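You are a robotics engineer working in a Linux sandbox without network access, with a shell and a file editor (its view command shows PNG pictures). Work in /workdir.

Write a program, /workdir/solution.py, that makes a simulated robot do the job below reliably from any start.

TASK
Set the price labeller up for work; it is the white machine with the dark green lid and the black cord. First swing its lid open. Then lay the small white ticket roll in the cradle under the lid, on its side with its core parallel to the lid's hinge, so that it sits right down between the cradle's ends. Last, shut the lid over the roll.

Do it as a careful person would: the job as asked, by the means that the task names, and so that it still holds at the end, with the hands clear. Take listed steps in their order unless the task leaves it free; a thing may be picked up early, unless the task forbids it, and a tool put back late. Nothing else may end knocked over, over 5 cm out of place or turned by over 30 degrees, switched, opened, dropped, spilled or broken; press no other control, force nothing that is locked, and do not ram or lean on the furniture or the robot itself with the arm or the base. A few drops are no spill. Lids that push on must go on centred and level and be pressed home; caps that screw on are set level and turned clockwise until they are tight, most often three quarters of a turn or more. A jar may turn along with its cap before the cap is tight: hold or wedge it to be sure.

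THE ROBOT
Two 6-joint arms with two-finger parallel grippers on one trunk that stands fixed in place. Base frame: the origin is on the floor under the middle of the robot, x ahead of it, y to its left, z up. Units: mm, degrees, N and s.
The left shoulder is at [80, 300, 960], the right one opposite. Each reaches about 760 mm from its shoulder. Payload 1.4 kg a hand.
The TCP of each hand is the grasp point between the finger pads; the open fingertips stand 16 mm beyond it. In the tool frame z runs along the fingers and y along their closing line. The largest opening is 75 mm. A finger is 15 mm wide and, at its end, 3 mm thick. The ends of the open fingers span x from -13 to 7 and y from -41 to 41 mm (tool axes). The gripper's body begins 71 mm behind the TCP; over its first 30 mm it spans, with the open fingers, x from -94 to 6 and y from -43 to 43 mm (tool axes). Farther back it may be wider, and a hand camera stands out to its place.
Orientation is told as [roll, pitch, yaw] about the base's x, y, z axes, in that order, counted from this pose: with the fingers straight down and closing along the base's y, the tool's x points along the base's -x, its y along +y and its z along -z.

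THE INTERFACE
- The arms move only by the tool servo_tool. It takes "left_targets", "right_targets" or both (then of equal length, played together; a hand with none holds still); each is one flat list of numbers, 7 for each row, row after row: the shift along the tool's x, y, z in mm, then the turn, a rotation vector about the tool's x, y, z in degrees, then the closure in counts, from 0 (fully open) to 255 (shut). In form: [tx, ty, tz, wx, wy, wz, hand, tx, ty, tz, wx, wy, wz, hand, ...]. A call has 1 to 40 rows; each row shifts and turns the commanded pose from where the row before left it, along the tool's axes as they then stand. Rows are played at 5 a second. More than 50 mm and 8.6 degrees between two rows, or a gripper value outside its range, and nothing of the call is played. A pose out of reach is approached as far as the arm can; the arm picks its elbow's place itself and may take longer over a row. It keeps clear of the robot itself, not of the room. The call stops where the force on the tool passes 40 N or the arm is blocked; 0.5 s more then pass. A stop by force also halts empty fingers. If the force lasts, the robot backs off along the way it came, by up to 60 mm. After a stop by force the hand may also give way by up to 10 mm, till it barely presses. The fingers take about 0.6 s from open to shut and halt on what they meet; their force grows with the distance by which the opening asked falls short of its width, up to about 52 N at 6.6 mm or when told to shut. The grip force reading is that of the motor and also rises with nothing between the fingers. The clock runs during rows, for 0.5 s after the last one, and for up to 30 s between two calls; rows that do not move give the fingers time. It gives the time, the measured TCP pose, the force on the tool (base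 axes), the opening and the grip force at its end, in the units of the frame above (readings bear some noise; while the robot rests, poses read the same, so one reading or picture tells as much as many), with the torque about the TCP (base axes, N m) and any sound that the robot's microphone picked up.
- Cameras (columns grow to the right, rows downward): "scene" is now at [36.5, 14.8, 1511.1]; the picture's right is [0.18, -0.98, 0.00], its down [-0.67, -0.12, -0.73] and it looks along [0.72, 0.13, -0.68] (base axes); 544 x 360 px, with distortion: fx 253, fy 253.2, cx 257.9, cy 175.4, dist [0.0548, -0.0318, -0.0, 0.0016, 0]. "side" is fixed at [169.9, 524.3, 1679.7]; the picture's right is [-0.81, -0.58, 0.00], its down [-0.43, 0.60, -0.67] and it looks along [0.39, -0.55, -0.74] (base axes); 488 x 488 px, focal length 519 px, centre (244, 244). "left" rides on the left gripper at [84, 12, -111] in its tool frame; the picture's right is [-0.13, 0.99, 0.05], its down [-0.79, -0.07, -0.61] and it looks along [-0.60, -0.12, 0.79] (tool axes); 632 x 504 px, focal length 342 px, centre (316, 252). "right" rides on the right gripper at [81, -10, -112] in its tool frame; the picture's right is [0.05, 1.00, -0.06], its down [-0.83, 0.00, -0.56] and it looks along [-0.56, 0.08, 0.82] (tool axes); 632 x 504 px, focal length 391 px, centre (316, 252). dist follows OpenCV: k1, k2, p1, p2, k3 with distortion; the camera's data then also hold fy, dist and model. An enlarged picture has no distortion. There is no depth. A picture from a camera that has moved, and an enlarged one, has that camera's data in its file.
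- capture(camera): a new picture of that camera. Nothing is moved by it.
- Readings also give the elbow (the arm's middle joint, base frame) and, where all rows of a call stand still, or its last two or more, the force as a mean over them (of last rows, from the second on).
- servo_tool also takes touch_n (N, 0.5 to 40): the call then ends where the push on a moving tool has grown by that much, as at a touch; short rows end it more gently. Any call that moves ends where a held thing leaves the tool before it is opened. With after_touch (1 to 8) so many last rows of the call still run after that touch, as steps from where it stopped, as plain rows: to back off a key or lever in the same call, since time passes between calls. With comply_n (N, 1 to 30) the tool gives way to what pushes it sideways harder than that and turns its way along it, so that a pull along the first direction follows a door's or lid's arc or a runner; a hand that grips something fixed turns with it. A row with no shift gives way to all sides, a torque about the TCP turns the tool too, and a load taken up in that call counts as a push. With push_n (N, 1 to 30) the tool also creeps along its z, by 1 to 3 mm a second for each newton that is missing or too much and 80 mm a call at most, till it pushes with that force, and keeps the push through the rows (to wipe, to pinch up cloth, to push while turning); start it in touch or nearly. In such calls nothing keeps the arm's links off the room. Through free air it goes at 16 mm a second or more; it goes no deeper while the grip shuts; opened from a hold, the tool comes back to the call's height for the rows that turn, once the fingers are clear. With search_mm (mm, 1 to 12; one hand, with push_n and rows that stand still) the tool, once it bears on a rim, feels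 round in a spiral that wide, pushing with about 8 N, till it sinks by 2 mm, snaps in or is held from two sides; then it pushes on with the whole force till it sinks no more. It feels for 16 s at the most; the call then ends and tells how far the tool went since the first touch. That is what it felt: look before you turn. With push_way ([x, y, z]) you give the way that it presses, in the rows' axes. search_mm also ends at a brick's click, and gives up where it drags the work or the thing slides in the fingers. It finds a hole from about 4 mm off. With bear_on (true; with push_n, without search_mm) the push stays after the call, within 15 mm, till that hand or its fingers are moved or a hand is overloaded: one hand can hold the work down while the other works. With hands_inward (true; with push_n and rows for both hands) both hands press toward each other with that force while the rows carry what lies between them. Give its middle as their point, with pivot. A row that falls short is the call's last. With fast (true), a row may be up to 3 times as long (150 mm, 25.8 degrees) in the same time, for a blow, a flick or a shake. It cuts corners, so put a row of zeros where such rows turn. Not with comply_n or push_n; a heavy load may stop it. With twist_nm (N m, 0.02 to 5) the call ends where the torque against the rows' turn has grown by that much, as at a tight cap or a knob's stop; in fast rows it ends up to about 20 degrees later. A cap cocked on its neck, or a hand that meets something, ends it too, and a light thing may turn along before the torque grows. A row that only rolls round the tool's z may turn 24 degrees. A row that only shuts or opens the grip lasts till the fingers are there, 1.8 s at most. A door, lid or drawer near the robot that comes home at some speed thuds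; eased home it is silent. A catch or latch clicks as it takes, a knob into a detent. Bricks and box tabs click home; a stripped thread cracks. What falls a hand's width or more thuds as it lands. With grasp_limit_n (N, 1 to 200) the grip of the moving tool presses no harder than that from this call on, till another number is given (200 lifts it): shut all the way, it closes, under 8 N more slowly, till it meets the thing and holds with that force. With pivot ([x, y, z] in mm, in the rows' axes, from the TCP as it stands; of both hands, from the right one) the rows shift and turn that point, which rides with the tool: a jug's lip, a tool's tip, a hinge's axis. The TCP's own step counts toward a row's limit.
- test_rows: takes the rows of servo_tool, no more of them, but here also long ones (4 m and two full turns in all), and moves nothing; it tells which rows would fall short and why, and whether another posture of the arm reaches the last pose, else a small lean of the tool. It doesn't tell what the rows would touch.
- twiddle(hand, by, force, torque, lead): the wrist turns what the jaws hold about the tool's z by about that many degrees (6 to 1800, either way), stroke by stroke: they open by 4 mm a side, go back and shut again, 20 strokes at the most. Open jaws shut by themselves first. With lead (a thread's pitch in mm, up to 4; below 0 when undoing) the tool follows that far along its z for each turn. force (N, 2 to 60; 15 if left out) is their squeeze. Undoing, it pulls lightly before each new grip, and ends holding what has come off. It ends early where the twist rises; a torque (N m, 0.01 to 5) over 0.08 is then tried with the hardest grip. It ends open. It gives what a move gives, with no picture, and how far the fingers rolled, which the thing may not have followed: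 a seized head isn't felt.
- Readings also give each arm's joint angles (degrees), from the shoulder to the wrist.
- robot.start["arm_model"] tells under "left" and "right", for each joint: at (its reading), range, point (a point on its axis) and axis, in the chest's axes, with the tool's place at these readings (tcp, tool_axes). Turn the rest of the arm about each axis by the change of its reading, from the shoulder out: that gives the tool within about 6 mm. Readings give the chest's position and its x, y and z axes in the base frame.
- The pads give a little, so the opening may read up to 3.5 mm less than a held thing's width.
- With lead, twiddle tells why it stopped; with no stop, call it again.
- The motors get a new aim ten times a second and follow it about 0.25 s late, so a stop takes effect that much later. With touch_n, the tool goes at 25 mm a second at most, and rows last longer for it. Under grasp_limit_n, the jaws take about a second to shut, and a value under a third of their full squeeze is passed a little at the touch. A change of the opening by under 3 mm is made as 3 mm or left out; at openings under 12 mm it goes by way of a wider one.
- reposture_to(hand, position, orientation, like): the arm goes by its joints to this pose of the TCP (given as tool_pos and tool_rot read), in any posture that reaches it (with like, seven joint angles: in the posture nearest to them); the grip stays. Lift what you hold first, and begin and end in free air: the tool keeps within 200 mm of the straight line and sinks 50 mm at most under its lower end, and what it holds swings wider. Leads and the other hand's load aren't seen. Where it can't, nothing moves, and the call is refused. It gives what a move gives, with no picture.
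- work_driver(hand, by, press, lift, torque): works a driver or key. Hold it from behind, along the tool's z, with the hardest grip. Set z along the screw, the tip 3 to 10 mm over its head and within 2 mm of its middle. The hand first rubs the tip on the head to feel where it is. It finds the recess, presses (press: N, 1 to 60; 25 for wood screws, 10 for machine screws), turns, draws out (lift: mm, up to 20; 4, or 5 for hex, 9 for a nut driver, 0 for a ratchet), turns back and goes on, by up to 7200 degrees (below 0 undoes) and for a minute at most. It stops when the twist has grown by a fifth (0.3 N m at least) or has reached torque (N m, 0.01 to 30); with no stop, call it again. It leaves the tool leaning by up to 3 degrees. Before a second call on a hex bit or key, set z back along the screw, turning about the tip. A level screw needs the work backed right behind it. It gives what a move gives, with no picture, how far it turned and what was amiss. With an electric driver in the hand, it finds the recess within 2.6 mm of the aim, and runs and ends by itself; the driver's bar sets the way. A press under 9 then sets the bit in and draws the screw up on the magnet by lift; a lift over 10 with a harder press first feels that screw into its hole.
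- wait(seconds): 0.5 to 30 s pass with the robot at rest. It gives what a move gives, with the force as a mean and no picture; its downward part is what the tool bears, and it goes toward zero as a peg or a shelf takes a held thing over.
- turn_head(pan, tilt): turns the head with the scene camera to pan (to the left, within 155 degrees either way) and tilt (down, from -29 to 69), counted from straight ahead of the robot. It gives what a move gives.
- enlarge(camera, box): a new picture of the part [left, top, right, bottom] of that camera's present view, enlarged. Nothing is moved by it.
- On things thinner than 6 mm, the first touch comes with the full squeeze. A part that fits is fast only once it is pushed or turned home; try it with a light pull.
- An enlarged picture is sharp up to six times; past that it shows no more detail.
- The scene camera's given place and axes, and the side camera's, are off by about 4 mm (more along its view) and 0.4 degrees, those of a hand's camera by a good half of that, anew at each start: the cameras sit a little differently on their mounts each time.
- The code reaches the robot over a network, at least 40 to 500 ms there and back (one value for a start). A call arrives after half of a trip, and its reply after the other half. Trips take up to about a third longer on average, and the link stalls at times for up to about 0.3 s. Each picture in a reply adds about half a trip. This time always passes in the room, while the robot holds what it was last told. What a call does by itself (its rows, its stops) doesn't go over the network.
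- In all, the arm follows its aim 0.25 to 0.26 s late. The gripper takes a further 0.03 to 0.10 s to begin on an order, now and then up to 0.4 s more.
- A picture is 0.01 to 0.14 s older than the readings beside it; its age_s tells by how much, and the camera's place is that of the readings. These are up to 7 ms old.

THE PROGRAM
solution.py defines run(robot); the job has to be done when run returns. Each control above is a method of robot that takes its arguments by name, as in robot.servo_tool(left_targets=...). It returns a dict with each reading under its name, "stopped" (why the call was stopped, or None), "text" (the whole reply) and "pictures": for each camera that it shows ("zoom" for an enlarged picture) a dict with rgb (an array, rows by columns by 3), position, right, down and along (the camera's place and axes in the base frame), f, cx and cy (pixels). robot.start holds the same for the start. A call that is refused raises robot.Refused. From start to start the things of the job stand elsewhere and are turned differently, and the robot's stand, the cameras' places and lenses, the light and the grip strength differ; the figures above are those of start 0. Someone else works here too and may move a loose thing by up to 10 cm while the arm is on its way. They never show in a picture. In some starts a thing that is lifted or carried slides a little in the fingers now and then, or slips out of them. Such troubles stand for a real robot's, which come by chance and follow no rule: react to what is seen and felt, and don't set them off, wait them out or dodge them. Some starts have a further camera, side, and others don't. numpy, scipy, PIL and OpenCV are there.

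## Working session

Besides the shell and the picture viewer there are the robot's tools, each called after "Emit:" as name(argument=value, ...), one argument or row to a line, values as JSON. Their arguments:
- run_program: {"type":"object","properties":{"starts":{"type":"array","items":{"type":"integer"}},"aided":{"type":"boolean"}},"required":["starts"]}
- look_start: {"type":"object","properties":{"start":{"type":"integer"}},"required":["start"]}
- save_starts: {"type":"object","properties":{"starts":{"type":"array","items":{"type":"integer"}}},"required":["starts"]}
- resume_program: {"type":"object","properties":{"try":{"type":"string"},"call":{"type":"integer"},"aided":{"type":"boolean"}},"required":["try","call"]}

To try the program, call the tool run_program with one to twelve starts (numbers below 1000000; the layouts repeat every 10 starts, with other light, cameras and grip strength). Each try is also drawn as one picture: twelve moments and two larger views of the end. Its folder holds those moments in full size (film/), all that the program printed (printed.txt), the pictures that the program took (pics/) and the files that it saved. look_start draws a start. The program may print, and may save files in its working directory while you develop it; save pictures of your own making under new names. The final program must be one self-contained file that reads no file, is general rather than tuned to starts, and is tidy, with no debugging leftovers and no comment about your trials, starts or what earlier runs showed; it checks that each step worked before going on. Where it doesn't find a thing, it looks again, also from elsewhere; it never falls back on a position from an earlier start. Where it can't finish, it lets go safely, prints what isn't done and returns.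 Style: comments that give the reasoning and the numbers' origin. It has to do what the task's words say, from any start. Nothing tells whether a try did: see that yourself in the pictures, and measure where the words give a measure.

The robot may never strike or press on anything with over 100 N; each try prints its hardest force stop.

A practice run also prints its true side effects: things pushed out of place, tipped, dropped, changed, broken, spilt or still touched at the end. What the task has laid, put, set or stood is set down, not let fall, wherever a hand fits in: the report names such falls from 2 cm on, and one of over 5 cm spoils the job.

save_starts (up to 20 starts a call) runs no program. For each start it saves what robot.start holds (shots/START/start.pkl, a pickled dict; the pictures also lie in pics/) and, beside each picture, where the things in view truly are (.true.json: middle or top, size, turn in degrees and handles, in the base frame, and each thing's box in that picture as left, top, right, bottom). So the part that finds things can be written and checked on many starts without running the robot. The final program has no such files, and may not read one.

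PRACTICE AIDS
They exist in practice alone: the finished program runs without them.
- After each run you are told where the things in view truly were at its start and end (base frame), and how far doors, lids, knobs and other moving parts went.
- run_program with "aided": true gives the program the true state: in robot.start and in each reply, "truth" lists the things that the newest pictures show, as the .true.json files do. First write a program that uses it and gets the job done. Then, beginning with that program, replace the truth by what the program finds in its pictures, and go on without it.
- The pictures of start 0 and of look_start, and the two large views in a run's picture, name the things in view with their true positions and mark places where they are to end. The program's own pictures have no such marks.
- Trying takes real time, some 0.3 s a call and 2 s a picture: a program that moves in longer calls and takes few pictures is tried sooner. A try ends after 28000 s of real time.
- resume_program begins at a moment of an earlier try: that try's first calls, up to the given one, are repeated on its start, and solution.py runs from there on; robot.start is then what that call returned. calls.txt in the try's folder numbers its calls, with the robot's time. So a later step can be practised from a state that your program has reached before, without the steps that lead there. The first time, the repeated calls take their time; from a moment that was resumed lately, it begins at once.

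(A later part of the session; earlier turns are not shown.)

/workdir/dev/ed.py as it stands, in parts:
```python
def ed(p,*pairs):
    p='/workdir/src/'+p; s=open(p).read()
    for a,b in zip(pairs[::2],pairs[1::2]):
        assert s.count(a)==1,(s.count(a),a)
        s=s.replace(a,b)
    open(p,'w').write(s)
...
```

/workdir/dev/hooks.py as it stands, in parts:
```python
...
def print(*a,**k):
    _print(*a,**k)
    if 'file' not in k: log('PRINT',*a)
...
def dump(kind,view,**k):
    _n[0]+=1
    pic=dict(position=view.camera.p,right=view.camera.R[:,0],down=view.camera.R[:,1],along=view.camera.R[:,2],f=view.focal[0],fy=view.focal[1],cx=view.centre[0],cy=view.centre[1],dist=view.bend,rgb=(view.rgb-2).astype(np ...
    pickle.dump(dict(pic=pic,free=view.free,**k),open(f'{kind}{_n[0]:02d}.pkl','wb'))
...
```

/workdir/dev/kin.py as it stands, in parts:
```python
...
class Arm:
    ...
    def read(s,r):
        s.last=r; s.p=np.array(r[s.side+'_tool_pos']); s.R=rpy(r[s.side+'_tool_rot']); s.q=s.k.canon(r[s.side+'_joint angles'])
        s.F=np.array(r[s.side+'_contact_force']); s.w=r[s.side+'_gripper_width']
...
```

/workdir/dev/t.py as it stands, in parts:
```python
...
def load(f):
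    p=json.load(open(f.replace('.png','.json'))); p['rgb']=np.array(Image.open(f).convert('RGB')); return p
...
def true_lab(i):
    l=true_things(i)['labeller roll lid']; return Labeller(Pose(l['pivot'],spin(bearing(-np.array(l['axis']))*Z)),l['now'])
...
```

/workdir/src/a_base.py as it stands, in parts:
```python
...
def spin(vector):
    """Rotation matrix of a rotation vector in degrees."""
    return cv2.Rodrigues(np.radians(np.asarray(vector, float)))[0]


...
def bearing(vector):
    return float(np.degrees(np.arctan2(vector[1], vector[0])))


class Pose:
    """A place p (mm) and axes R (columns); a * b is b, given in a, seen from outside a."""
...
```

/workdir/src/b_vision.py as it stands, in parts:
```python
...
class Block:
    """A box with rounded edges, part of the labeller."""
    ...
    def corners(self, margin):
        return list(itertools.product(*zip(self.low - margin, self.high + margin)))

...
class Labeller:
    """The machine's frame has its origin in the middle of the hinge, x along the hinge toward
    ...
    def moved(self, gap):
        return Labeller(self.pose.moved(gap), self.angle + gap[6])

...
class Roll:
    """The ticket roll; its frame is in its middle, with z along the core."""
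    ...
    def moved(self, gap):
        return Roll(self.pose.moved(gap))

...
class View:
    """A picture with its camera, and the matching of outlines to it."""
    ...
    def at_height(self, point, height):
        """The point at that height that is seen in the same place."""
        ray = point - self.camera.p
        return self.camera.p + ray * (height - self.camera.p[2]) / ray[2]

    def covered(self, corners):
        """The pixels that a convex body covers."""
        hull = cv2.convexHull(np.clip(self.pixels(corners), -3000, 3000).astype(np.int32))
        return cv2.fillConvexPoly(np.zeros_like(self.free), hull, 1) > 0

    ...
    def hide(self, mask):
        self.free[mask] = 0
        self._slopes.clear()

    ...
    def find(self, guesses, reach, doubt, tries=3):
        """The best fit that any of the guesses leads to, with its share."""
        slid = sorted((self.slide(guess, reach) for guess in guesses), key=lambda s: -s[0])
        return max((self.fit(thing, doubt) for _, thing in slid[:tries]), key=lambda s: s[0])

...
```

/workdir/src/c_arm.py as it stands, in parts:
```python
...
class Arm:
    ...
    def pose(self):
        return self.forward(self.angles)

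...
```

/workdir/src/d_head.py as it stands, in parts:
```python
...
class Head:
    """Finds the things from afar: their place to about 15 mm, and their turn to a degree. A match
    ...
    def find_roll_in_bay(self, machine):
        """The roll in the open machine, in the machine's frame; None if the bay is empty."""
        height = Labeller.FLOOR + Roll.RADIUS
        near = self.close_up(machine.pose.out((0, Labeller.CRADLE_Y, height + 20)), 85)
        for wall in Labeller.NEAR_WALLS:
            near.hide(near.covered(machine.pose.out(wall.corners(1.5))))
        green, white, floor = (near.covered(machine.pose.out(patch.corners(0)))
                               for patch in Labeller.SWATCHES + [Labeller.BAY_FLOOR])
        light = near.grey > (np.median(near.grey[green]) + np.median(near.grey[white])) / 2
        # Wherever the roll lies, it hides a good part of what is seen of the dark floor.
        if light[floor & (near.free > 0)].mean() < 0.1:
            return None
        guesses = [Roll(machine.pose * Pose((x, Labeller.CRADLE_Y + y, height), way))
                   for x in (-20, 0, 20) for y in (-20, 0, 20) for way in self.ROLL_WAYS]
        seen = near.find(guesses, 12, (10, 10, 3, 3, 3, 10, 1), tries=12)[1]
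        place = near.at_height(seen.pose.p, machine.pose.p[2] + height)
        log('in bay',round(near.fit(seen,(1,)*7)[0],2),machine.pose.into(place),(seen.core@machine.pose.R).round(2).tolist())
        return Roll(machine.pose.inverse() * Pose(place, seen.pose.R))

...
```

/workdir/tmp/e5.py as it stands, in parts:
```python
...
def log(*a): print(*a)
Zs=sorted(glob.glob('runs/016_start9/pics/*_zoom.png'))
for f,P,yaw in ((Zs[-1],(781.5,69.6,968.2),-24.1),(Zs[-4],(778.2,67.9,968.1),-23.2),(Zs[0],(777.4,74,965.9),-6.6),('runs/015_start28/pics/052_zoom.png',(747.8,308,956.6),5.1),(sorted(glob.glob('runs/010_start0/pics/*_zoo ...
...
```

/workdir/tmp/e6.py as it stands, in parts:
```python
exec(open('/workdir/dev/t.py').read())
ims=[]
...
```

```bash
cd /workdir; cat src/b_vision.py; cat dev/t.py; cat dev/mont.py; cat dev/b.sh dev/final.sh
```

```text
# ------------------------------------------------------------------ the two things' shapes
# Both are found by laying their outline on a picture's edges. An outline is a table with one
# row for each point: place (3), tangent (3), outward normal (3), sign (+1 where the picture
# gets lighter along the normal, -1 darker, 0 either way) and 1 if it swings with the lid.

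def outline_rows(points, tangents, normals, sign, swings=0):
    rows = np.empty((len(points), 11))
    rows[:, :3], rows[:, 3:6], rows[:, 6:9] = points, tangents, normals
    rows[:, 9], rows[:, 10] = sign, swings
    return rows


def circle_rows(centre, radius, count, sign):
    """A circle that lies square to z."""
    angles = np.arange(count) * 2 * np.pi / count
    normals = np.c_[np.cos(angles), np.sin(angles), np.zeros(count)]
    return outline_rows(centre + radius * normals, np.cross(Z, normals), normals, sign)


class Block:
    """A box with rounded edges, part of the labeller."""

    def __init__(self, x, y, z, radius=0.0, dark=False, swings=False):
        self.low, self.high = np.array([x, y, z], float).T
        self.radius, self.dark, self.swings = radius, dark, swings

    def corners(self, margin):
        return list(itertools.product(*zip(self.low - margin, self.high + margin)))

    def silhouette(self, eye, spacing):
        """Outline rows for the edges that have one face toward the eye and one away from it."""
        low, high = self.low + self.radius, self.high - self.radius
        rows = []
        for k, si, sj in itertools.product(range(3), (-1, 1), (-1, 1)):
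            i, j = (k + 1) % 3, (k + 2) % 3
            corner = low.copy()
            corner[i], corner[j] = (high if si > 0 else low)[i], (high if sj > 0 else low)[j]
            sight = eye - corner
            if sight[i] * si * sight[j] * sj < 0:
                normal = np.zeros(3)
                normal[i], normal[j] = si * abs(sight[j]), sj * abs(sight[i])
                normal, tangent, length = unit(normal), np.eye(3)[k], high[k] - low[k]
                slant = np.hypot(*unit(sight - length / 2 * tangent)[[i, j]])
                count = max(1, round(slant * length / spacing))
                along = (np.arange(count) + 0.5) * length / count
                points = corner + self.radius * normal + along[:, None] * tangent
                rows.append(outline_rows(points, tangent, normal, 0, self.swings))
        return np.vstack(rows)

    def distance(self, eye, rays):
        """How far along each ray the block is met; inf where it is missed."""
        rays = np.where(np.abs(rays) < 1e-9, 1e-9, rays)
        trim = 0.3 * self.radius  # a rounded corner lies (1 - 1/sqrt 2) radii inside each face
        a, b = (self.low + trim - eye) / rays, (self.high - trim - eye) / rays
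        enter, leave = np.minimum(a, b).max(1), np.maximum(a, b).min(1)
        return np.where((enter < leave) & (enter > 0), enter, np.inf)


class Labeller:
    """The machine's frame has its origin in the middle of the hinge, x along the hinge toward
    the display tower, y away from the lid's free edge and z up. The measures are the machine's
    own, triangulated from pictures of it."""

    FOOT, FLOOR, RIM = -105, -70, -4.2    # heights of the bench, the cradle and the bay's walls
    BAY_END = 53                          # the cradle runs from -53 to 53 along x
    CRADLE_Y = -65                        # midway between its two ribs, which lie 50 mm apart
    MIDDLE = (60, -87, 0)                 # over the middle of the plinth
    FULLY_OPEN = 105                      # degrees
    NEAR_WALLS = [
        Block((-61, -54.5), (-122, 2), (-68.5, RIM), 1),                # the cradle's near end
        Block((-61, 61), (-5, 2), (-68.5, RIM), 1),                     # wall under the hinge
        Block((-61, 61), (-177, -122), (-68.5, RIM)),                   # deck with the keys
    ]
    BLOCKS = NEAR_WALLS + [
        Block((54.5, 61), (-122, 2), (-68.5, RIM), 1),                  # the cradle's far end
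        Block((66, 178), (-157, -19), (-68.5, 110), 6),                 # display tower
        Block((-61, 180), (-176, 1.5), (-100, -68.5), 3.5, dark=True),  # plinth
        Block((-46, 46), (-212, -177), (-63.5, -60), 0.5, dark=True),   # ticket tray
        Block((-61, 61), (-127, 2.5), (-3, 4), 2, dark=True, swings=True),          # lid
        Block((-19, 19), (-135.5, -117.5), (5, 17.5), 2, dark=True, swings=True),   # its tab
    ]
    SHADOW = Block((-54.5, 54.5), (-122, -5), (FLOOR, RIM - 0.5), dark=True)  # under a low lid
    SWATCHES = [Block((-61, -61), (-160, -15), z) for z in ((-94, -77), (-60, -15))]  # green, white
    BAY_FLOOR = Block((-53, 50), (-120, -8), (FLOOR, FLOOR))
    KEYS, KEY_RADIUS = [(-29.5, -153, -1.5), (25, -153, -1.5)], 11.7
    GRAIN = 3.0      # mm: the finest detail that a coarse search has to keep
    CONTRAST = 0.5   # relative step in brightness that counts as a full edge

    def __init__(self, pose, angle=0.0):
        self.pose, self.angle = pose, angle

    def moved(self, gap):
        return Labeller(self.pose.moved(gap), self.angle + gap[6])

    def lid(self, angle):
        """The lid's frame, which is the machine's when it is shut."""
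        return self.pose * Pose(R=spin(-angle * X))

    def crowds(self, points):
        """Whether any point is within 10 mm of the box round the machine and its open lid."""
        local = self.pose.into(points)
        return ((local > (-70, -223, -200)) & (local < (190, 60, 145))).all(-1).any()

    def outline(self, eye, spacing):
        """The visible borders between the dark green and the light parts."""
        eye, swing = self.pose.into(eye), spin(-self.angle * X)
        blocks = self.BLOCKS + [self.SHADOW] * int(self.angle < 40)
        turns = [swing if block.swings else np.eye(3) for block in blocks]
        dark = np.array([block.dark for block in blocks] + [False], int)

        def first_met(points):
            rays = points - eye
            reach = [b.distance(eye @ t, rays @ t) for b, t in zip(blocks, turns)]
            reach = np.array(reach + [np.full(len(points), 1e6)])  # last: the light room
            return reach.argmin(0), reach.min(0)

        parts = [b.silhouette(eye @ t, spacing) for b, t in zip(self.BLOCKS, turns)]
        for part, turn in zip(parts, turns):
            part[:, :9] = (part[:, :9].reshape(-1, 3) @ turn.T).reshape(-1, 9)
        owner = np.repeat(np.arange(len(parts)), [len(part) for part in parts])
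        rows = np.vstack(parts)
        inner, outer = (first_met(rows[:, :3] + side * rows[:, 6:9])[0] for side in (-1.5, 1.5))
        rows[:, 9] = dark[inner] - dark[outer]
        rows = rows[(inner == owner) & (rows[:, 9] != 0)]

        keys = np.vstack([circle_rows(np.array(key), self.KEY_RADIUS, round(70 / spacing), 1)
                          for key in self.KEYS])
        near_side = ((eye - keys[:, :3]) * keys[:, 6:9]).sum(1) > 0
        keys[near_side, 2] = self.RIM  # there a key's border is its foot, not its top
        return np.vstack([rows, keys[first_met(keys[:, :3])[1] > 0.995]])


class Roll:
    """The ticket roll; its frame is in its middle, with z along the core."""

    RADIUS, HALF, BORE = 28.0, 28.5, 6.0  # 56 mm thick, 57 mm long, with a 12 mm hole
    GRAIN = 1.5
    CONTRAST = 0.15  # white paper on a pale bench

    def __init__(self, pose):
        self.pose = pose

    def moved(self, gap):
        return Roll(self.pose.moved(gap))

    @property
    def core(self):
        return self.pose.R[:, 2]

    @property
    def upright(self):
        return abs(self.core[2]) > 0.9

    def extent(self, direction):
        """How far the roll stands out from its middle in that direction."""
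        along = min(1, abs(self.core @ direction))
        return self.HALF * along + self.RADIUS * np.sqrt(1 - along ** 2)

    def hull(self):
        rims = [circle_rows(end * (self.HALF + 2) * Z, self.RADIUS + 2, 16, 0) for end in (-1, 1)]
        return self.pose.out(np.vstack(rims)[:, :3])

    def outline(self, eye, spacing):
        eye = self.pose.into(eye)
        end = np.sign(eye[2]) * self.HALF * Z
        count = round(200 / spacing)
        # Paper is lighter or darker than the bench as the shadows fall; the bore is always dark.
        near = circle_rows(end, self.RADIUS, count, 0)
        far = circle_rows(-end, self.RADIUS, count, 0)
        facing = far[:, 6:9] @ eye > self.RADIUS
        rows = [far[facing]]
        if abs(unit(eye - end)[2]) > 0.2:
            rows += [near, circle_rows(end, self.BORE, count // 3, 1)]
        else:
            rows.append(near[facing])
        graze = np.degrees(np.arccos(min(1, self.RADIUS / np.hypot(eye[0], eye[1]))))
        heights = np.linspace(-0.9, 0.9, count // 4)[:, None] * end
        for side in (-graze, graze):
            normal = spin((bearing(eye) + side) * Z) @ X
            rows.append(outline_rows(self.RADIUS * normal + heights, Z, normal, 0))
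        return np.vstack(rows)


# ------------------------------------------------------------------ pictures

class View:
    """A picture with its camera, and the matching of outlines to it."""

    def __init__(self, picture):
        self.camera = Pose(picture["position"],
                           np.array([picture[axis] for axis in ("right", "down", "along")]).T)
        self.focal = np.array([picture["f"], picture.get("fy", picture["f"])])
        self.centre = np.array([picture["cx"], picture["cy"]])
        self.bend = picture.get("dist", (0, 0))[:2]
        self.rgb = np.asarray(picture["rgb"], np.float32) + 2
        self.grey = np.cbrt(np.prod(self.rgb, axis=2))  # this mean makes the coloured keys dark
        self.size = np.array(self.grey.shape[::-1])
        self.free = np.ones(self.grey.shape, np.uint8)
        self._slopes = {}

    def pixels(self, points):
        local = self.camera.into(points)
        flat = local[..., :2] / np.maximum(local[..., 2:], 1)
        square = np.minimum((flat ** 2).sum(-1, keepdims=True), 2)
        return flat * (1 + self.bend[0] * square + self.bend[1] * square ** 2) * self.focal \
            + self.centre

    def scale(self, point):
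        """Pixels to the millimetre at that point."""
        return self.focal[0] / max(self.camera.into(point)[2], 50)

    def at_height(self, point, height):
        """The point at that height that is seen in the same place."""
        ray = point - self.camera.p
        return self.camera.p + ray * (height - self.camera.p[2]) / ray[2]

    def covered(self, corners):
        """The pixels that a convex body covers."""
        hull = cv2.convexHull(np.clip(self.pixels(corners), -3000, 3000).astype(np.int32))
        return cv2.fillConvexPoly(np.zeros_like(self.free), hull, 1) > 0

    def dark(self, width):
        """The dark patches of at least that width (px), with their blurred borders. Of the pale
        bench's brightness, white paper keeps 0.7 even in shade; the machine's green has 0.3."""
        dark = (self.grey < 0.55 * np.percentile(self.grey, 85)).astype(np.uint8)
        small, large = (np.ones((int(width + more) | 1,) * 2, np.uint8) for more in (0, 4))
        return cv2.dilate(cv2.erode(dark, small), large) > 0

    def hide(self, mask):
        self.free[mask] = 0
        self._slopes.clear()

    def shows(self, pixels):
        u, v = np.clip(pixels, 0, self.size - 1).astype(int).T
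        return ((pixels > 2) & (pixels < self.size - 3)).all(-1) & (self.free[v, u] > 0)

    def slopes(self, shrink):
        """The brightness gradient, scaled to read about the relative step across an edge."""
        if shrink not in self._slopes:
            width, height = self.size // shrink
            grey, free = (cv2.resize(layer[:height * shrink, :width * shrink], (width, height),
                                     interpolation=cv2.INTER_AREA)
                          for layer in (self.grey, self.free))
            grey = cv2.GaussianBlur(grey, (0, 0), 1.0)
            gain = 0.4 * free / (cv2.GaussianBlur(grey, (0, 0), 6.0) + 10)
            self._slopes[shrink] = [cv2.Sobel(grey, cv2.CV_32F, 1 - k, k) * gain for k in (0, 1)]
        return self._slopes[shrink]

    def trace(self, thing, spacing):
        """A thing's outline: its rows, their places in the room, pixels and picture normals."""
        rows = thing.outline(self.camera.p, spacing)
        rows = rows[self.camera.into(thing.pose.out(rows[:, :3]))[:, 2] > 20]
        points = thing.pose.out(rows[:, :3])
        pixels = self.pixels(points)
        along, outward = (self.pixels(points + 0.2 * rows[:, k:k + 3] @ thing.pose.R.T) - pixels
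                          for k in (3, 6))
        normals = unit(along[:, ::-1] * (1, -1))
        normals *= np.where((normals * outward).sum(1) < 0, -1, 1)[:, None]
        return rows, points, pixels, normals

    def slide(self, thing, reach):
        """Slide the outline up to reach (mm) over the picture: best score, and the thing there."""
        rows, points, pixels, normals = self.trace(thing, spacing=8)
        if len(rows) < 20:
            return 0.0, thing
        middle = points.mean(0)
        scale = self.scale(middle)
        shrink = max(1, round(thing.GRAIN * scale))
        span = int(reach * scale / shrink) + 1
        du, dv = (np.pad(slope / thing.CONTRAST, 2 * span) for slope in self.slopes(shrink))
        cells = np.floor(pixels / shrink).astype(int) + span
        near = ((cells >= 0) & (cells < self.size // shrink + 2 * span)).all(1)
        score = np.zeros((2 * span + 1, 2 * span + 1))
        for (u, v), normal, sign in zip(cells[near], normals[near], rows[near, 9]):
            window = np.s_[v:v + 2 * span + 1, u:u + 2 * span + 1]
            across = du[window] * normal[0] + dv[window] * normal[1]
            along = du[window] * normal[1] - dv[window] * normal[0]
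            # Print and clutter have slopes every way: only those square to the outline count.
            score += np.clip((sign * across if sign else np.abs(across)) - np.abs(along), -0.3, 1)
        v, u = np.unravel_index(score.argmax(), score.shape)
        shift = self.camera.R[:, :2] @ (np.array([u, v]) - span) * shrink / scale
        return score.max() / len(rows), thing.moved(np.r_[shift, np.zeros(4)])

    def edges(self, thing, reach):
        """For each outline point in view, how far off (px) the best edge within reach lies;
        nan where there is none."""
        traced = self.trace(thing, spacing=1.7 * thing.GRAIN)
        rows, points, pixels, normals = (part[self.shows(traced[2])] for part in traced)
        steps = np.arange(-reach - 1, reach + 1.1, 0.5)
        # Pixel k covers k to k + 1, so its middle is at k + 0.5.
        probes = pixels[:, None] + steps[:, None] * normals[:, None] - 0.5
        du, dv = (map_coordinates(slope, [probes[..., 1], probes[..., 0]], order=1)
                  for slope in self.slopes(1))
        across = du * normals[:, :1] + dv * normals[:, 1:]
        along = du * normals[:, 1:] - dv * normals[:, :1]
        across = np.where(rows[:, 9:10] == 0, np.abs(across), rows[:, 9:10] * across)
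        before, here, after = across[:, :-4], across[:, 2:-2], across[:, 4:]
        crest = (here >= across[:, 1:-3]) & (here >= across[:, 3:-1]) \
            & (here > 0.15 * thing.CONTRAST) & (here > 1.5 * np.abs(along[:, 2:-2]))
        worth = crest * np.minimum(here, thing.CONTRAST) / (1 + (steps[2:-2] / reach) ** 2)
        best = np.arange(len(rows)), worth.argmax(1)
        curve = np.maximum(2 * here[best] - before[best] - after[best], 1e-6)
        misses = steps[2:-2][best[1]] + np.clip((after[best] - before[best]) / (2 * curve), -1, 1)
        return rows, points, normals, np.where(crest[best], misses, np.nan)

    def fit(self, thing, doubt):
        """Pull the outline onto the edges by robust least squares. doubt tells how far the guess
        may be off in x, y, z (mm), about them and in the lid's angle (degrees). Gives the share
        of the outline that ends on an edge, and the fitted thing."""
        gone, stiffness = np.zeros(7), 1 / np.square(doubt)
        widest = max(3, round(2.5 * thing.GRAIN * self.scale(thing.pose.p)))
        for reach in np.geomspace(widest, 2, 7).round():
            rows, points, normals, misses = self.edges(thing, reach)
            found = ~np.isnan(misses)
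            if found.sum() < 20:
                return 0.0, thing
            rows, points, normals, misses = (a[found] for a in (rows, points, normals, misses))
            lever = np.radians(points - thing.pose.p)
            motions = [X, Y, Z] + [np.cross(axis, lever) for axis in (X, Y, Z)]
            motions.append(np.cross(-thing.pose.R[:, 0], lever) * rows[:, 10:])
            pixels = self.pixels(points)
            effect = np.array([((self.pixels(points + 0.1 * motion) - pixels) * normals).sum(1)
                               for motion in motions]).T / 0.1
            step = np.zeros(7)
            for width in np.geomspace(reach, max(0.7, reach / 6), 4):
                weighted = effect.T / (1 + ((misses - effect @ step) / width) ** 2) ** 2
                step = np.linalg.solve(weighted @ effect + np.diag(stiffness),
                                       weighted @ misses - stiffness * gone)
            thing, gone = thing.moved(step), gone + step
        misses = self.edges(thing, 2)[3]
        return (np.abs(misses) < 1.3).sum() / max(len(misses), 40), thing

    def find(self, guesses, reach, doubt, tries=3):
        """The best fit that any of the guesses leads to, with its share."""
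        slid = sorted((self.slide(guess, reach) for guess in guesses), key=lambda s: -s[0])
        return max((self.fit(thing, doubt) for _, thing in slid[:tries]), key=lambda s: s[0])

    def lid_angle(self, machine):
        """The angle, to about 3 degrees, at which the lid covers most of what is as green as the
        plinth. Edges alone would take the shadow under a half open lid for a shut one."""
        red, green, blue = np.log(cv2.GaussianBlur(self.rgb, (0, 0), 1.0)).transpose(2, 0, 1)
        tint = (green + blue) / 2 - red
        plinth, wall = (np.median(tint[self.covered(machine.pose.out(patch.corners(0)))])
                        for patch in Labeller.SWATCHES)
        vote = np.clip((tint - wall) / (plinth - wall), 0, 1) - 0.5

        def score(angle):
            plate, tab = (self.covered(machine.lid(angle).out(block.corners(0)))
                          for block in Labeller.BLOCKS if block.swings)
            return vote[plate | tab].sum()

        return max(range(0, Labeller.FULLY_OPEN + 1, 3), key=score)
import json, glob, pickle, time, sys, os
from PIL import Image
for f in sorted(glob.glob('/workdir/src/[a-y]_*.py')): exec(compile(open(f).read(),f,'exec'))
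np.set_printoptions(precision=1, suppress=True, linewidth=170)
def load(f):
    p=json.load(open(f.replace('.png','.json'))); p['rgb']=np.array(Image.open(f).convert('RGB')); return p
def true_things(i):
    return {o['name']:o for o in json.load(open(f'/workdir/shots/{i%10}/pics/000_scene.true.json'))['things']}
def true_lab(i):
    l=true_things(i)['labeller roll lid']; return Labeller(Pose(l['pivot'],spin(bearing(-np.array(l['axis']))*Z)),l['now'])
def true_roll(i): return Roll(Pose(true_things(i)['ticket roll']['centre']))
def draw(pic,things,k=2,view=None):
    v=view or View(pic); im=pic['rgb'].copy(); im[v.free==0,2]=160; im=cv2.resize(im,None,fx=k,fy=k,interpolation=cv2.INTER_CUBIC)
    for t in things:
        rows,pts,n,m=v.edges(t,2)
        for p,mm in zip(v.pixels(pts),m): cv2.circle(im,tuple(int(x) for x in (p*k-0.5)*16),20,(0,255,0) if abs(mm)<1.3 else (255,0,0),-1,cv2.LINE_AA,4)
    return im
def sheet(ims,cols,name='/workdir/tmp/z.png'):
    w=max(i.shape[1] for i in ims); h=max(i.shape[0] for i in ims); W=Image.new('RGB',(w*cols,h*-(-len(ims)//cols)))
    for i,im in enumerate(ims): W.paste(Image.fromarray(im),((i%cols)*w,(i//cols)*h))
    W.save(name)
def loadm(f):
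    d=pickle.load(open(f,'rb')); v=View(d['pic']); v.free=d['free']; return d,v,Labeller(Pose(d['p'],d['R']),d['angle'])
import sys, glob
from PIL import Image, ImageDraw
cols=int(sys.argv[1]); sc=float(sys.argv[2]); fs=sys.argv[3:]
ims=[Image.open(f).convert('RGB') for f in fs]
w=int(max(i.size[0] for i in ims)*sc); h=int(max(i.size[1] for i in ims)*sc)
W=Image.new('RGB',(w*cols,h*((len(ims)+cols-1)//cols)))
for i,(f,im) in enumerate(zip(fs,ims)):
    im=im.resize((int(im.size[0]*sc),int(im.size[1]*sc)),Image.LANCZOS); ImageDraw.Draw(im).text((3,3),f.replace('runs/','').replace('pics/','')[-32:],fill=(255,0,0)); W.paste(im,((i%cols)*w,(i//cols)*h))
W.save('/workdir/tmp/z.png')
cd /workdir; cat src/*.py dev/hooks.py > solution.py; python3 -m py_compile solution.py
cd /workdir && cat src/*.py | grep -vE '^\s*log\(' > solution.py && python3 -m py_compile solution.py && awk 'length>100{print FILENAME": "FNR" too long"}' solution.py; grep -nE '\blog\(' solution.py; wc -l solution.py
```

```bash
cd /workdir; python3 dev/mont.py 2 1 runs/032_start4444/pics/026_zoom.png runs/032_start4444/pics/050_zoom.png runs/032_start4444/pics/075_zoom.png runs/032_start4444/pics/076_zoom.png; tail -20 runs/032_start4444/log.txt
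```

```text
sight roll 0.93 [ 0.8 -0.4  1.  -0.   0.1  0.3]
l 68.8 move<take_roll at [441.1 195.5 934.1] lag [1.3 0.7 5.5] F [ 2.2 -0.7  2.7] w 75.0 
l 69.6 move<settle at [440.5 194.7 928.4] lag [1.5 0.3 4.9] F [0.3 1.  0.7] w 75.0 
l 71.2 grip<take_roll at [439.6 195.4 926. ] lag [0.6 0.4 3.1] F [-1.   0.5  1.6] w 55.0 
l 72.4 move<take_roll at [440.1 194.8 961. ] lag [ 0.2 -0.3 -2.5] F [-1.4  1.  -1.8] w 55.0 
l 74.8 move<overlook at [ 614.1  150.  1043.6] lag [-2.9  2.7 -5.9] F [-6.4  3.  -4.2] w 55.0 
hold 0.91 [-1.7 -1.2  0.3  0.2  0.4  0.3] [ 0.3 -1.4 27. ]
sight 0.97 [ 0.5 -9.9 -3.9  0.3 -1.2 -0.1] 104.8
   -> [774.1 234.8 968.6] [-0.  -0.6 -0.7]
plan 21.804566164977544 [-14.6 -65.  -10.7] [ 0.9  0.  -0.3] [ 10.7 -66.4 -20.2]
l 78.9 move<lay_roll at [ 750.1  168.7 1039. ] lag [-3.4 -0.9 -6.2] F [-2.3 -0.4 -0.2] w 55.0 
hold 0.98 [ 2.1  0.8  1.2 -0.   0.1  0. ] [ 2.3 -0.6 28.2]
plan 19.60210223775637 [-15.1 -65.  -10.6] [ 0.9  0.  -0.3] [ 10.6 -65.6 -22.4]
l 83.3 move<lay_roll at [764.3 165.8 963.4] lag [ 4.5 -3.5 24. ] F [ 6.  -1.7  3.2] w 55.0 
at [-15.8 -67.8  -5.2]
l 84.2 grip<lay_roll at [764.3 166.  962.5] lag [ 4.7 -3.1 23.5] F [1.4 0.4 2. ] w 66.0 
l 89.2 withdraw<let_go at [ 435.6  420.3 1049.8] lag [ 5.3  0.8 -0.2] F [6.4 1.6 4.1] w 66.0 
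HEAD machine [779.3 244.9 979.4] 5.0 105.7
PRINT END strayed 2
PRINT Giving up: the ticket roll can't be seen on the bench. Not done: laying the roll in the cradle; shutting the lid; seeing that the labeller is in its place.
```

View /workdir/tmp/z.png

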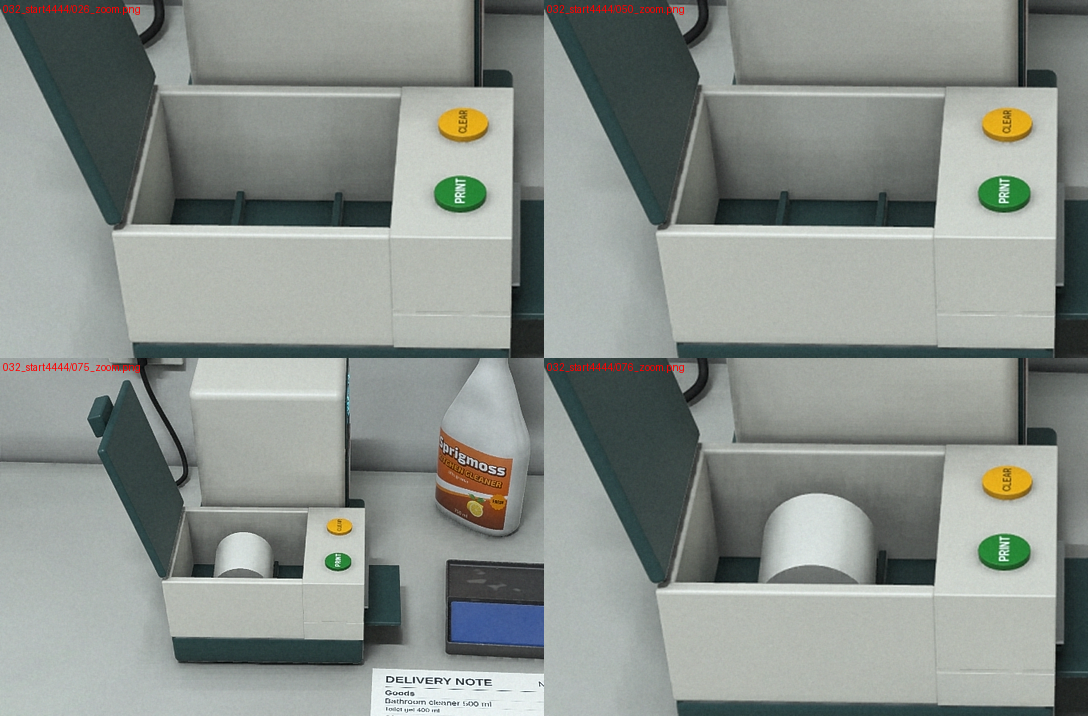

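```bash
cd /workdir; cat dev/hooks.py; cat runs/032_start4444/calls.txt | sed -n 20,32p; cat > tmp/bay.py <<'EOF'
exec(open('/workdir/dev/t.py').read())
import re, warnings
from multiprocessing import Pool
def cases():
    out=[]
    for d in sorted(glob.glob('/workdir/runs/02[4-9]_*')+glob.glob('/workdir/runs/03*')):
        fs=sorted(glob.glob(d+'/pics/*_zoom.png')); have={int(os.path.basename(f)[:3]):f for f in fs}
        for n,f in have.items():
            if os.path.exists(f'{d}/pics/{n-2:03d}_scene.png') and n-1 in have and n+1 not in have:
                a,b=json.load(open(have[n-1].replace('.png','.json'))),json.load(open(f.replace('.png','.json')))
                if 1.7<b['f']/a['f']<2.3 and np.dot(a['along'],b['along'])>0.998: out.append((d,have[n-1],f))
    return out
def one(c):
    d,fa,fb=c; st=int(d.split('start')[1]); near=View(load(fa)); doubt=(30,30,15,.5,.5,8,10)
    t=true_lab(st); 
    p=near.at_height(near.camera.p+near.camera.R[:,2],t.pose.p[2]-10)
    gs=[Labeller(Pose(p,spin(y*Z))*Pose((-20,90,10)),105) for y in range(-20,13,4)]
    sh,m=near.find(gs,25,doubt); sh,m=near.find([m],5,doubt)
    return d,fb,sh,m.pose.p,bearing(m.pose.R[:,0]),m.angle
if __name__=='__main__':
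    cs=cases(); print(len(cs))
    with Pool(8) as P: r=P.map(one,cs)
    pickle.dump(r,open('/workdir/tmp/bay.pkl','wb'))
    print(sorted(round(x[2],2) for x in r)[:10])
EOF
nproc; time python3 tmp/bay.py
```

```text
# ---- DEV HOOKS
np.set_printoptions(precision=1, suppress=True, linewidth=250)
def log(*a):
    with open('log.txt','a') as f: print(*a,file=f)
def tr(r):
    o=[]
    for t in r.get('truth',[]):
        if t['name']=='labeller roll lid': o.append(f"lid {t['now']} @{[int(x) for x in t['pivot']]}")
        if t['name']=='price labeller': o.append(f"lab {[int(x) for x in t['centre']]} {t['yaw']} t{t['tilt']}")
        if t['name']=='ticket roll': o.append(f"roll {[int(x) for x in t['centre']]} t{t['tilt']}")
    return ' '.join(o)
_play=Arm.play
def play(s,w,*a,**k):
    import sys
    ok=_play(s,w,*a,**k); r=s.reply
    f=sys._getframe(1); names=[]
    while f and len(names)<2: names.append(f.f_code.co_name); f=f.f_back
    extra=[l for l in r['text'].split('\n') if not l.startswith(('left_','right_','chest','head','clock','left joints','right joints','stops so'))]
    log(s.side[0],r['clock'],'<'.join(names),'at',s.pose.p,'lag',s.reading.p-s.command.p,'F',np.array(r[s.side+'_contact_force']),'w',s.width,tr(r),*extra)
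    return ok
Arm.play=play
_fm=Head.find_machine
def fm(s):
    m=_fm(s); log('HEAD machine',m.pose.p,round(bearing(m.pose.R[:,0]),1),round(m.angle,1)); return m
Head.find_machine=fm
_print=print
def print(*a,**k):
    _print(*a,**k)
    if 'file' not in k: log('PRINT',*a)
import pickle
_n=[0]
def dump(kind,view,**k):
    _n[0]+=1
    pic=dict(position=view.camera.p,right=view.camera.R[:,0],down=view.camera.R[:,1],along=view.camera.R[:,2],f=view.focal[0],fy=view.focal[1],cx=view.centre[0],cy=view.centre[1],dist=view.bend,rgb=(view.rgb-2).astype(np.uint8))
    pickle.dump(dict(pic=pic,free=view.free,**k),open(f'{kind}{_n[0]:02d}.pkl','wb'))
_sm=Job.sight_machine
def sm(s,arm,view,*a,**k):
    dump('m',view,p=s.machine.pose.p,R=s.machine.pose.R,angle=s.machine.angle,tp=arm.pose.p,tR=arm.pose.R,holding=s.holding,side=arm.side)
    return _sm(s,arm,view,*a,**k)
Job.sight_machine=sm
_do=Job.do
def do(s):
    try: _do(s)
    finally: log('PRINT END strayed',round(s.drawn))
Job.do=do
20 37.4 s enlarge
21 37.7 s enlarge
22 37.8 s capture
23 38.9 s enlarge
24 42.0 s servo_tool
25 42.0 s capture
26 43.3 s servo_tool
27 44.2 s servo_tool
28 45.0 s servo_tool
29 45.9 s servo_tool
30 46.0 s capture
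31 47.3 s servo_tool
32 48.0 s servo_tool
2
86
[0.0, 0.0, 0.0, 0.0, 0.0, 0.0, 0.0, 0.0, 0.0, 0.0]
real	0m7.625s
user	0m14.451s
sys	0m0.318s
```

```bash
cd /workdir; cat runs/032_start4444/pics/076_zoom.json; echo; cat runs/032_start4444/pics/075_zoom.json; python3 - <<'EOF'
s=open('/workdir/tmp/bay.py').read()
s=s.replace("near.camera.p+near.camera.R[:,2],","near.camera.out(np.r_[(near.size/2-near.centre)/near.focal,1]),")
open('/workdir/tmp/bay.py','w').write(s)
EOF
time python3 tmp/bay.py
```

```text
{"position": [34.9, 8.4, 1506.7], "right": [0.1031, -0.9947, 0.0], "down": [-0.716, -0.0742, -0.6942], "along": [0.6905, 0.0716, -0.7198], "f": 1954.2, "cx": 474.5, "cy": 542.2, "age_s": 0.026}
{"position": [34.9, 8.4, 1506.7], "right": [0.1031, -0.9947, 0.0], "down": [-0.716, -0.0742, -0.6942], "along": [0.6905, 0.0716, -0.7198], "f": 988.7, "cx": 345.0, "cy": 380.1, "age_s": 0.055}86
[np.float64(0.68), np.float64(0.68), np.float64(0.69), np.float64(0.7), np.float64(0.71), np.float64(0.71), np.float64(0.72), np.float64(0.72), np.float64(0.72), np.float64(0.72)]
real	0m7.934s
user	0m15.409s
sys	0m0.227s
```

```bash
cd /workdir; cat > tmp/bay2.py <<'EOF'
exec(open('/workdir/dev/t.py').read())
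import warnings; warnings.simplefilter('ignore')
r=pickle.load(open('/workdir/tmp/bay.pkl','rb')); out=[]
for d,fb,sh,p,yaw,ang in r:
    machine=Labeller(Pose(p,spin(yaw*Z)),ang); near=View(load(fb))
    for wall in Labeller.NEAR_WALLS: near.hide(near.covered(machine.pose.out(wall.corners(1.5))))
    green, white, floor = (near.covered(machine.pose.out(patch.corners(0))) for patch in Labeller.SWATCHES + [Labeller.BAY_FLOOR])
    fl=floor&(near.free>0); w=np.median(near.grey[white]); g=np.median(near.grey[green])
    height = Labeller.FLOOR + Roll.RADIUS
    guesses = [Roll(machine.pose * Pose((x, Labeller.CRADLE_Y + y, height), way)) for x in (-20, 0, 20) for y in (-20, 0, 20) for way in Head.ROLL_WAYS]
    share,seen = near.find(guesses, 12, (10, 10, 3, 3, 3, 10, 1), tries=12)
    q=np.percentile(near.grey[fl],[20,50,80,90])/w
    out.append((q[2],f"{fb[14:].replace('/pics','')[:-9]:20s} ang {ang:4.0f} px g{green.sum():5d} w{white.sum():5d} f{fl.sum():5d} white {w:3.0f} g/w {g/w:.2f} q {np.round(q*100).astype(int)} share {share:.2f}"))
for _,s in sorted(out): print(s)
EOF
python3 tmp/bay2.py
```

```text
024_start2667/026    ang  106 px g 1375 w25127 f 3547 white 139 g/w 0.31 q [21 25 28 29] share 0.72
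028_start4777/047    ang  106 px g 2411 w24354 f 3523 white 137 g/w 0.30 q [22 25 28 30] share 0.68
032_start6676/022    ang  103 px g 2477 w24301 f 4957 white 126 g/w 0.30 q [22 25 28 30] share 0.70
032_start6676/045    ang  103 px g 2477 w24301 f 4957 white 126 g/w 0.30 q [22 25 28 30] share 0.70
032_start6787/024    ang  106 px g 1790 w23695 f 3189 white 140 g/w 0.31 q [22 25 28 30] share 0.70
028_start4777/024    ang  106 px g 2411 w24426 f 3609 white 137 g/w 0.30 q [22 25 28 30] share 0.72
032_start4444/026    ang  106 px g    1 w24905 f 3328 white 183 g/w 0.31 q [23 26 29 30] share 0.68
032_start4444/050    ang  106 px g    1 w24905 f 3328 white 182 g/w 0.34 q [23 26 29 30] share 0.68
032_start6454/024    ang  106 px g 1718 w25581 f 3926 white 156 g/w 0.31 q [22 25 29 30] share 0.72
024_start2778/027    ang  106 px g 2492 w23879 f 4353 white 147 g/w 0.30 q [22 25 29 30] share 0.65
032_start6454/046    ang  106 px g 1718 w25581 f 3926 white 156 g/w 0.31 q [22 25 29 30] share 0.77
032_start6898/024    ang  106 px g 1993 w23561 f 4497 white 164 g/w 0.31 q [22 26 29 31] share 0.70
032_start6010/049    ang  106 px g 1501 w24379 f 5544 white 126 g/w 0.30 q [22 26 29 31] share 0.74
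024_start2556/044    ang  105 px g  816 w25317 f 4590 white 135 g/w 0.31 q [23 26 29 30] share 0.67
028_start4666/023    ang  105 px g 3550 w25365 f 5720 white 146 g/w 0.30 q [23 26 29 31] share 0.71
024_start2556/021    ang  105 px g  816 w25317 f 4590 white 135 g/w 0.31 q [23 26 29 30] share 0.65
028_start4666/050    ang  105 px g 3547 w25365 f 5720 white 146 g/w 0.30 q [23 26 29 31] share 0.71
032_start6010/027    ang  106 px g 1501 w24379 f 5544 white 126 g/w 0.30 q [22 26 29 31] share 0.67
024_start2334/027    ang  106 px g 1586 w25928 f 3289 white 160 g/w 0.31 q [23 26 30 31] share 0.68
032_start4000/025    ang  106 px g 3219 w24046 f 6695 white 141 g/w 0.30 q [22 26 30 31] share 0.74
028_start4888/025    ang  106 px g 1774 w23983 f 4537 white 142 g/w 0.31 q [22 26 30 31] share 0.76
032_start6343/032    ang  106 px g 2061 w23934 f 4443 white 145 g/w 0.31 q [22 26 30 31] share 0.78
028_start4444/052    ang  106 px g  770 w24786 f 3340 white 202 g/w 0.32 q [23 27 30 31] share 0.70
028_start4444/029    ang  106 px g  773 w24825 f 3340 white 203 g/w 0.32 q [24 26 30 31] share 0.68
024_start2334/048    ang  106 px g 1586 w25928 f 3289 white 160 g/w 0.31 q [23 27 30 31] share 0.65
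032_start6343/052    ang  106 px g 2061 w24090 f 4443 white 145 g/w 0.31 q [22 26 30 31] share 0.85
025_start3005/079    ang  106 px g 2032 w22135 f 6026 white 155 g/w 0.31 q [23 26 30 31] share 0.77
024_start2889/062    ang  106 px g 1651 w21376 f 6593 white 136 g/w 0.31 q [22 26 30 31] share 0.83
028_start4111/028    ang  106 px g  459 w23587 f 5179 white 183 g/w 0.32 q [23 27 30 31] share 0.76
025_start3023/065    ang  106 px g 2581 w22638 f 4937 white 177 g/w 0.31 q [23 27 30 31] share 0.75
028_start4111/052    ang  106 px g  459 w23553 f 5179 white 183 g/w 0.32 q [23 26 30 31] share 0.73
025_start3019/066    ang  107 px g 1261 w21865 f 5777 white 130 g/w 0.31 q [22 26 30 31] share 0.67
028_start4555/062    ang  106 px g 2599 w22807 f 6177 white 131 g/w 0.31 q [24 27 31 32] share 0.72
032_start6121/031    ang  106 px g 1626 w23944 f 5188 white 178 g/w 0.31 q [23 27 31 32] share 0.72
024_start2001/027    ang  106 px g  616 w23289 f 5897 white 170 g/w 0.32 q [23 27 31 32] share 0.77
032_start6121/056    ang  106 px g 1626 w23944 f 5188 white 177 g/w 0.31 q [24 27 31 32] share 0.73
025_start3012/063    ang  106 px g 1204 w23403 f 6171 white 158 g/w 0.31 q [24 27 31 32] share 0.72
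032_start6565/062    ang  106 px g 1466 w23562 f 6129 white 159 g/w 0.31 q [24 27 31 32] share 0.70
024_start2990/024    ang  106 px g 1231 w23558 f 6176 white 168 g/w 0.31 q [24 27 31 32] share 0.74
024_start2001/049    ang  106 px g  616 w23289 f 5897 white 170 g/w 0.32 q [23 27 31 32] share 0.79
024_start2112/065    ang  106 px g  699 w23342 f 6055 white 153 g/w 0.32 q [24 27 31 32] share 0.68
027_start3119/069    ang  106 px g 2467 w21304 f 6929 white 162 g/w 0.31 q [23 27 31 32] share 0.83
028_start4999/065    ang  106 px g 2690 w21494 f 5980 white 172 g/w 0.32 q [23 27 31 32] share 0.76
025_start2445/103    ang  106 px g 2004 w23760 f 5656 white 170 g/w 0.32 q [23 27 31 32] share 0.61
028_start4333/068    ang  106 px g   95 w24063 f 4643 white 187 g/w 0.33 q [23 27 31 32] share 0.65
027_start3105/061    ang  106 px g  409 w23184 f 5605 white 169 g/w 0.32 q [24 28 31 32] share 0.70
024_start2223/069    ang  106 px g 2024 w23078 f 5574 white 172 g/w 0.32 q [23 27 31 32] share 0.80
028_start4222/085    ang  106 px g 1818 w23386 f 5853 white 187 g/w 0.32 q [25 28 31 33] share 0.80
032_start6232/063    ang  106 px g 2424 w23603 f 5874 white 161 g/w 0.32 q [24 28 31 32] share 0.74
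032_start6909/066    ang  106 px g 1040 w23312 f 5626 white 192 g/w 0.33 q [24 28 32 33] share 0.72
032_start6787/056    ang  106 px g 1790 w23848 f 3261 white 140 g/w 0.31 q [22 65 73 77] share 0.97
025_start3019/094    ang  107 px g  986 w22066 f 5861 white 131 g/w 0.31 q [22 66 76 95] share 0.96
032_start6909/092    ang  106 px g 1244 w22747 f 5527 white 191 g/w 0.32 q [24 69 79 81] share 0.96
027_start3119/094    ang  106 px g 2379 w21377 f 6804 white 162 g/w 0.31 q [ 23  67  79 106] share 0.96
032_start4444/076    ang  106 px g    0 w24905 f 3230 white 182 g/w nan q [ 23  58  84 101] share 0.94
028_start4111/082    ang  106 px g  459 w23587 f 5093 white 183 g/w 0.32 q [ 23  59  88 109] share 0.95
024_start2667/052    ang  106 px g 1387 w25127 f 3669 white 139 g/w 0.31 q [ 21  61  89 110] share 0.94
027_start3105/087    ang  106 px g  409 w23231 f 5651 white 169 g/w 0.31 q [ 24  59  91 111] share 0.96
032_start6676/070    ang  103 px g 2477 w24301 f 4957 white 126 g/w 0.30 q [ 23  60  95 120] share 0.99
025_start3023/092    ang  106 px g 2967 w22701 f 4739 white 177 g/w 0.31 q [ 21  60  98 115] share 0.93
025_start3005/106    ang  106 px g 2102 w22741 f 6335 white 155 g/w 0.31 q [ 23  62 101 121] share 0.99
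032_start6898/052    ang  106 px g 1959 w23625 f 4573 white 163 g/w 0.31 q [ 22  55 101 115] share 0.96
024_start2990/056    ang  106 px g 1192 w23558 f 6302 white 168 g/w 0.31 q [ 24  55 103 117] share 0.96
024_start2223/096    ang  106 px g 1931 w23239 f 5770 white 172 g/w 0.32 q [ 22  59 104 121] share 0.94
028_start4777/074    ang  106 px g 2411 w24354 f 3523 white 137 g/w 0.30 q [ 22  57 105 121] share 0.96
025_start2445/127    ang  106 px g 1765 w23612 f 5651 white 170 g/w 0.32 q [ 24  61 106 121] share 0.98
024_start2334/076    ang  106 px g 1586 w25928 f 3372 white 160 g/w 0.31 q [ 23  67 109 126] share 0.96
028_start4888/054    ang  106 px g 1774 w23826 f 4644 white 141 g/w 0.31 q [ 22  59 109 126] share 0.97
032_start6454/070    ang  106 px g 1718 w25434 f 3926 white 156 g/w 0.31 q [ 22  59 110 123] share 0.97
024_start2001/074    ang  106 px g  514 w23363 f 5886 white 170 g/w 0.32 q [ 23  64 113 132] share 0.95
028_start4333/094    ang  106 px g   78 w23893 f 4561 white 187 g/w 0.33 q [ 22  69 114 130] share 0.95
028_start4555/088    ang  106 px g 2488 w22636 f 6075 white 132 g/w 0.30 q [ 25  60 114 130] share 0.98
032_start6565/091    ang  106 px g 1466 w23562 f 6039 white 160 g/w 0.31 q [ 24  59 115 123] share 0.96
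032_start4000/058    ang  106 px g 3234 w23792 f 6709 white 141 g/w 0.30 q [ 23  70 117 121] share 0.95
028_start4222/112    ang  106 px g 1818 w23386 f 5853 white 188 g/w 0.32 q [ 25  63 119 124] share 0.99
032_start6010/078    ang  106 px g 1349 w24379 f 5544 white 126 g/w 0.30 q [ 22  61 119 132] share 0.97
028_start4999/091    ang  106 px g 2634 w21191 f 6072 white 173 g/w 0.32 q [ 23  80 120 126] share 0.97
024_start2778/053    ang  106 px g 2492 w23808 f 4353 white 147 g/w 0.30 q [ 23  64 120 127] share 0.95
032_start6232/090    ang  106 px g 2350 w23626 f 6001 white 161 g/w 0.32 q [ 25  59 120 130] share 0.97
025_start3012/089    ang  106 px g 1204 w23531 f 6241 white 159 g/w 0.31 q [ 24  70 121 127] share 0.97
032_start6121/084    ang  106 px g 1544 w24066 f 5094 white 178 g/w 0.31 q [ 23  81 122 126] share 0.97
028_start4666/076    ang  105 px g 3550 w25365 f 5720 white 146 g/w 0.30 q [ 23  58 122 133] share 0.93
024_start2889/087    ang  106 px g 1634 w21535 f 6630 white 136 g/w 0.31 q [ 23  71 125 131] share 0.99
024_start2556/071    ang  105 px g  816 w25317 f 4590 white 135 g/w 0.31 q [ 23  57 125 134] share 1.00
024_start2112/094    ang  106 px g  699 w23502 f 6016 white 153 g/w 0.32 q [ 25  83 128 133] share 0.99
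032_start6343/083    ang  106 px g 2074 w24103 f 4426 white 145 g/w 0.31 q [ 22  89 128 132] share 0.93
```

```bash
cd /workdir; cat dev/ed.py; python3 - <<'EOF'
exec(open('/workdir/dev/ed.py').read())
import inspect
s=open('/workdir/src/d_head.py').read()
old=s[s.index("        green, white, floor = (near.covered"):s.index("            return None\n        guesses")]
new='''        white, floor = (near.covered(machine.pose.out(patch.corners(0)))
                        for patch in (Labeller.WHITE_PATCH, Labeller.BAY_FLOOR))
        # The green floor has 0.3 of the outer wall's brightness, the roll's shaded end 0.55; and
        # wherever the roll lies, it hides a good part of what is seen of the floor.
        light = near.grey > 0.43 * np.median(near.grey[white])
        if light[floor & (near.free > 0)].mean() < 0.12:
'''
open('/workdir/src/d_head.py','w').write(s.replace(old,new))
s=open('/workdir/src/b_vision.py').read()
s=s.replace('''    SWATCHES = [Block((-61, -61), (-160, -15), z) for z in ((-94, -77), (-60, -15))]  # green, white
''','''    GREEN_PATCH = Block((-61, -61), (-160, -15), (-94, -77))  # the plinth's near face
    WHITE_PATCH = Block((-61, -61), (-160, -15), (-60, -15))  # and the wall over it
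''').replace("for patch in Labeller.SWATCHES)","for patch in (Labeller.GREEN_PATCH, Labeller.WHITE_PATCH))")
open('/workdir/src/b_vision.py','w').write(s)
EOF
grep -n SWATCH src/*.py; cat > tmp/bay3.py <<'EOF'
exec(open('/workdir/dev/t.py').read())
def log(*a): pass
r=pickle.load(open('/workdir/tmp/bay.pkl','rb')); out=[]
for d,fb,sh,p,yaw,ang in r:
    machine=Labeller(Pose(p,spin(yaw*Z)),ang); fr=[]
    for off in ((0,0,0),(3,0,0),(-3,0,0),(0,3,0),(0,-3,0),(0,0,2),(0,0,-2)):
        near=View(load(fb)); m=machine.moved(np.r_[off,0,0,0,0])
        for wall in Labeller.NEAR_WALLS: near.hide(near.covered(m.pose.out(wall.corners(1.5))))
        white, floor = (near.covered(m.pose.out(patch.corners(0))) for patch in (Labeller.WHITE_PATCH,Labeller.BAY_FLOOR))
        fr.append((near.grey > 0.43 * np.median(near.grey[white]))[floor&(near.free>0)].mean())
    out.append(fr)
o=np.array(sorted(out))*100; e=o[:,0]<12; print(e.sum(), o[e].max(0), (~e).sum(), o[~e].min(0))
EOF
python3 tmp/bay3.py
```

```text
def ed(p,*pairs):
    p='/workdir/src/'+p; s=open(p).read()
    for a,b in zip(pairs[::2],pairs[1::2]):
        assert s.count(a)==1,(s.count(a),a)
        s=s.replace(a,b)
    open(p,'w').write(s)
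def meth(p,name,text):
    """replace a def (method or function) by text"""
    import re
    p='/workdir/src/'+p; L=open(p).read().split('\n')
    i=[k for k,l in enumerate(L) if re.match(r'\s*def '+name+r'\(',l)]; assert len(i)==1,(name,i); i=i[0]
    ind=len(L[i])-len(L[i].lstrip()); j=i+1
    while j<len(L) and (not L[j].strip() or len(L[j])-len(L[j].lstrip())>ind): j+=1
    while not L[j-1].strip(): j-=1
    L[i:j]=text.strip('\n').split('\n') if text else []
    open(p,'w').write('\n'.join(L))
50 [0.  0.7 3.7 0.1 2.  0.1 2.7] 36 [52.1 51.9 52.1 52.1 52.3 52.  52.3]
```

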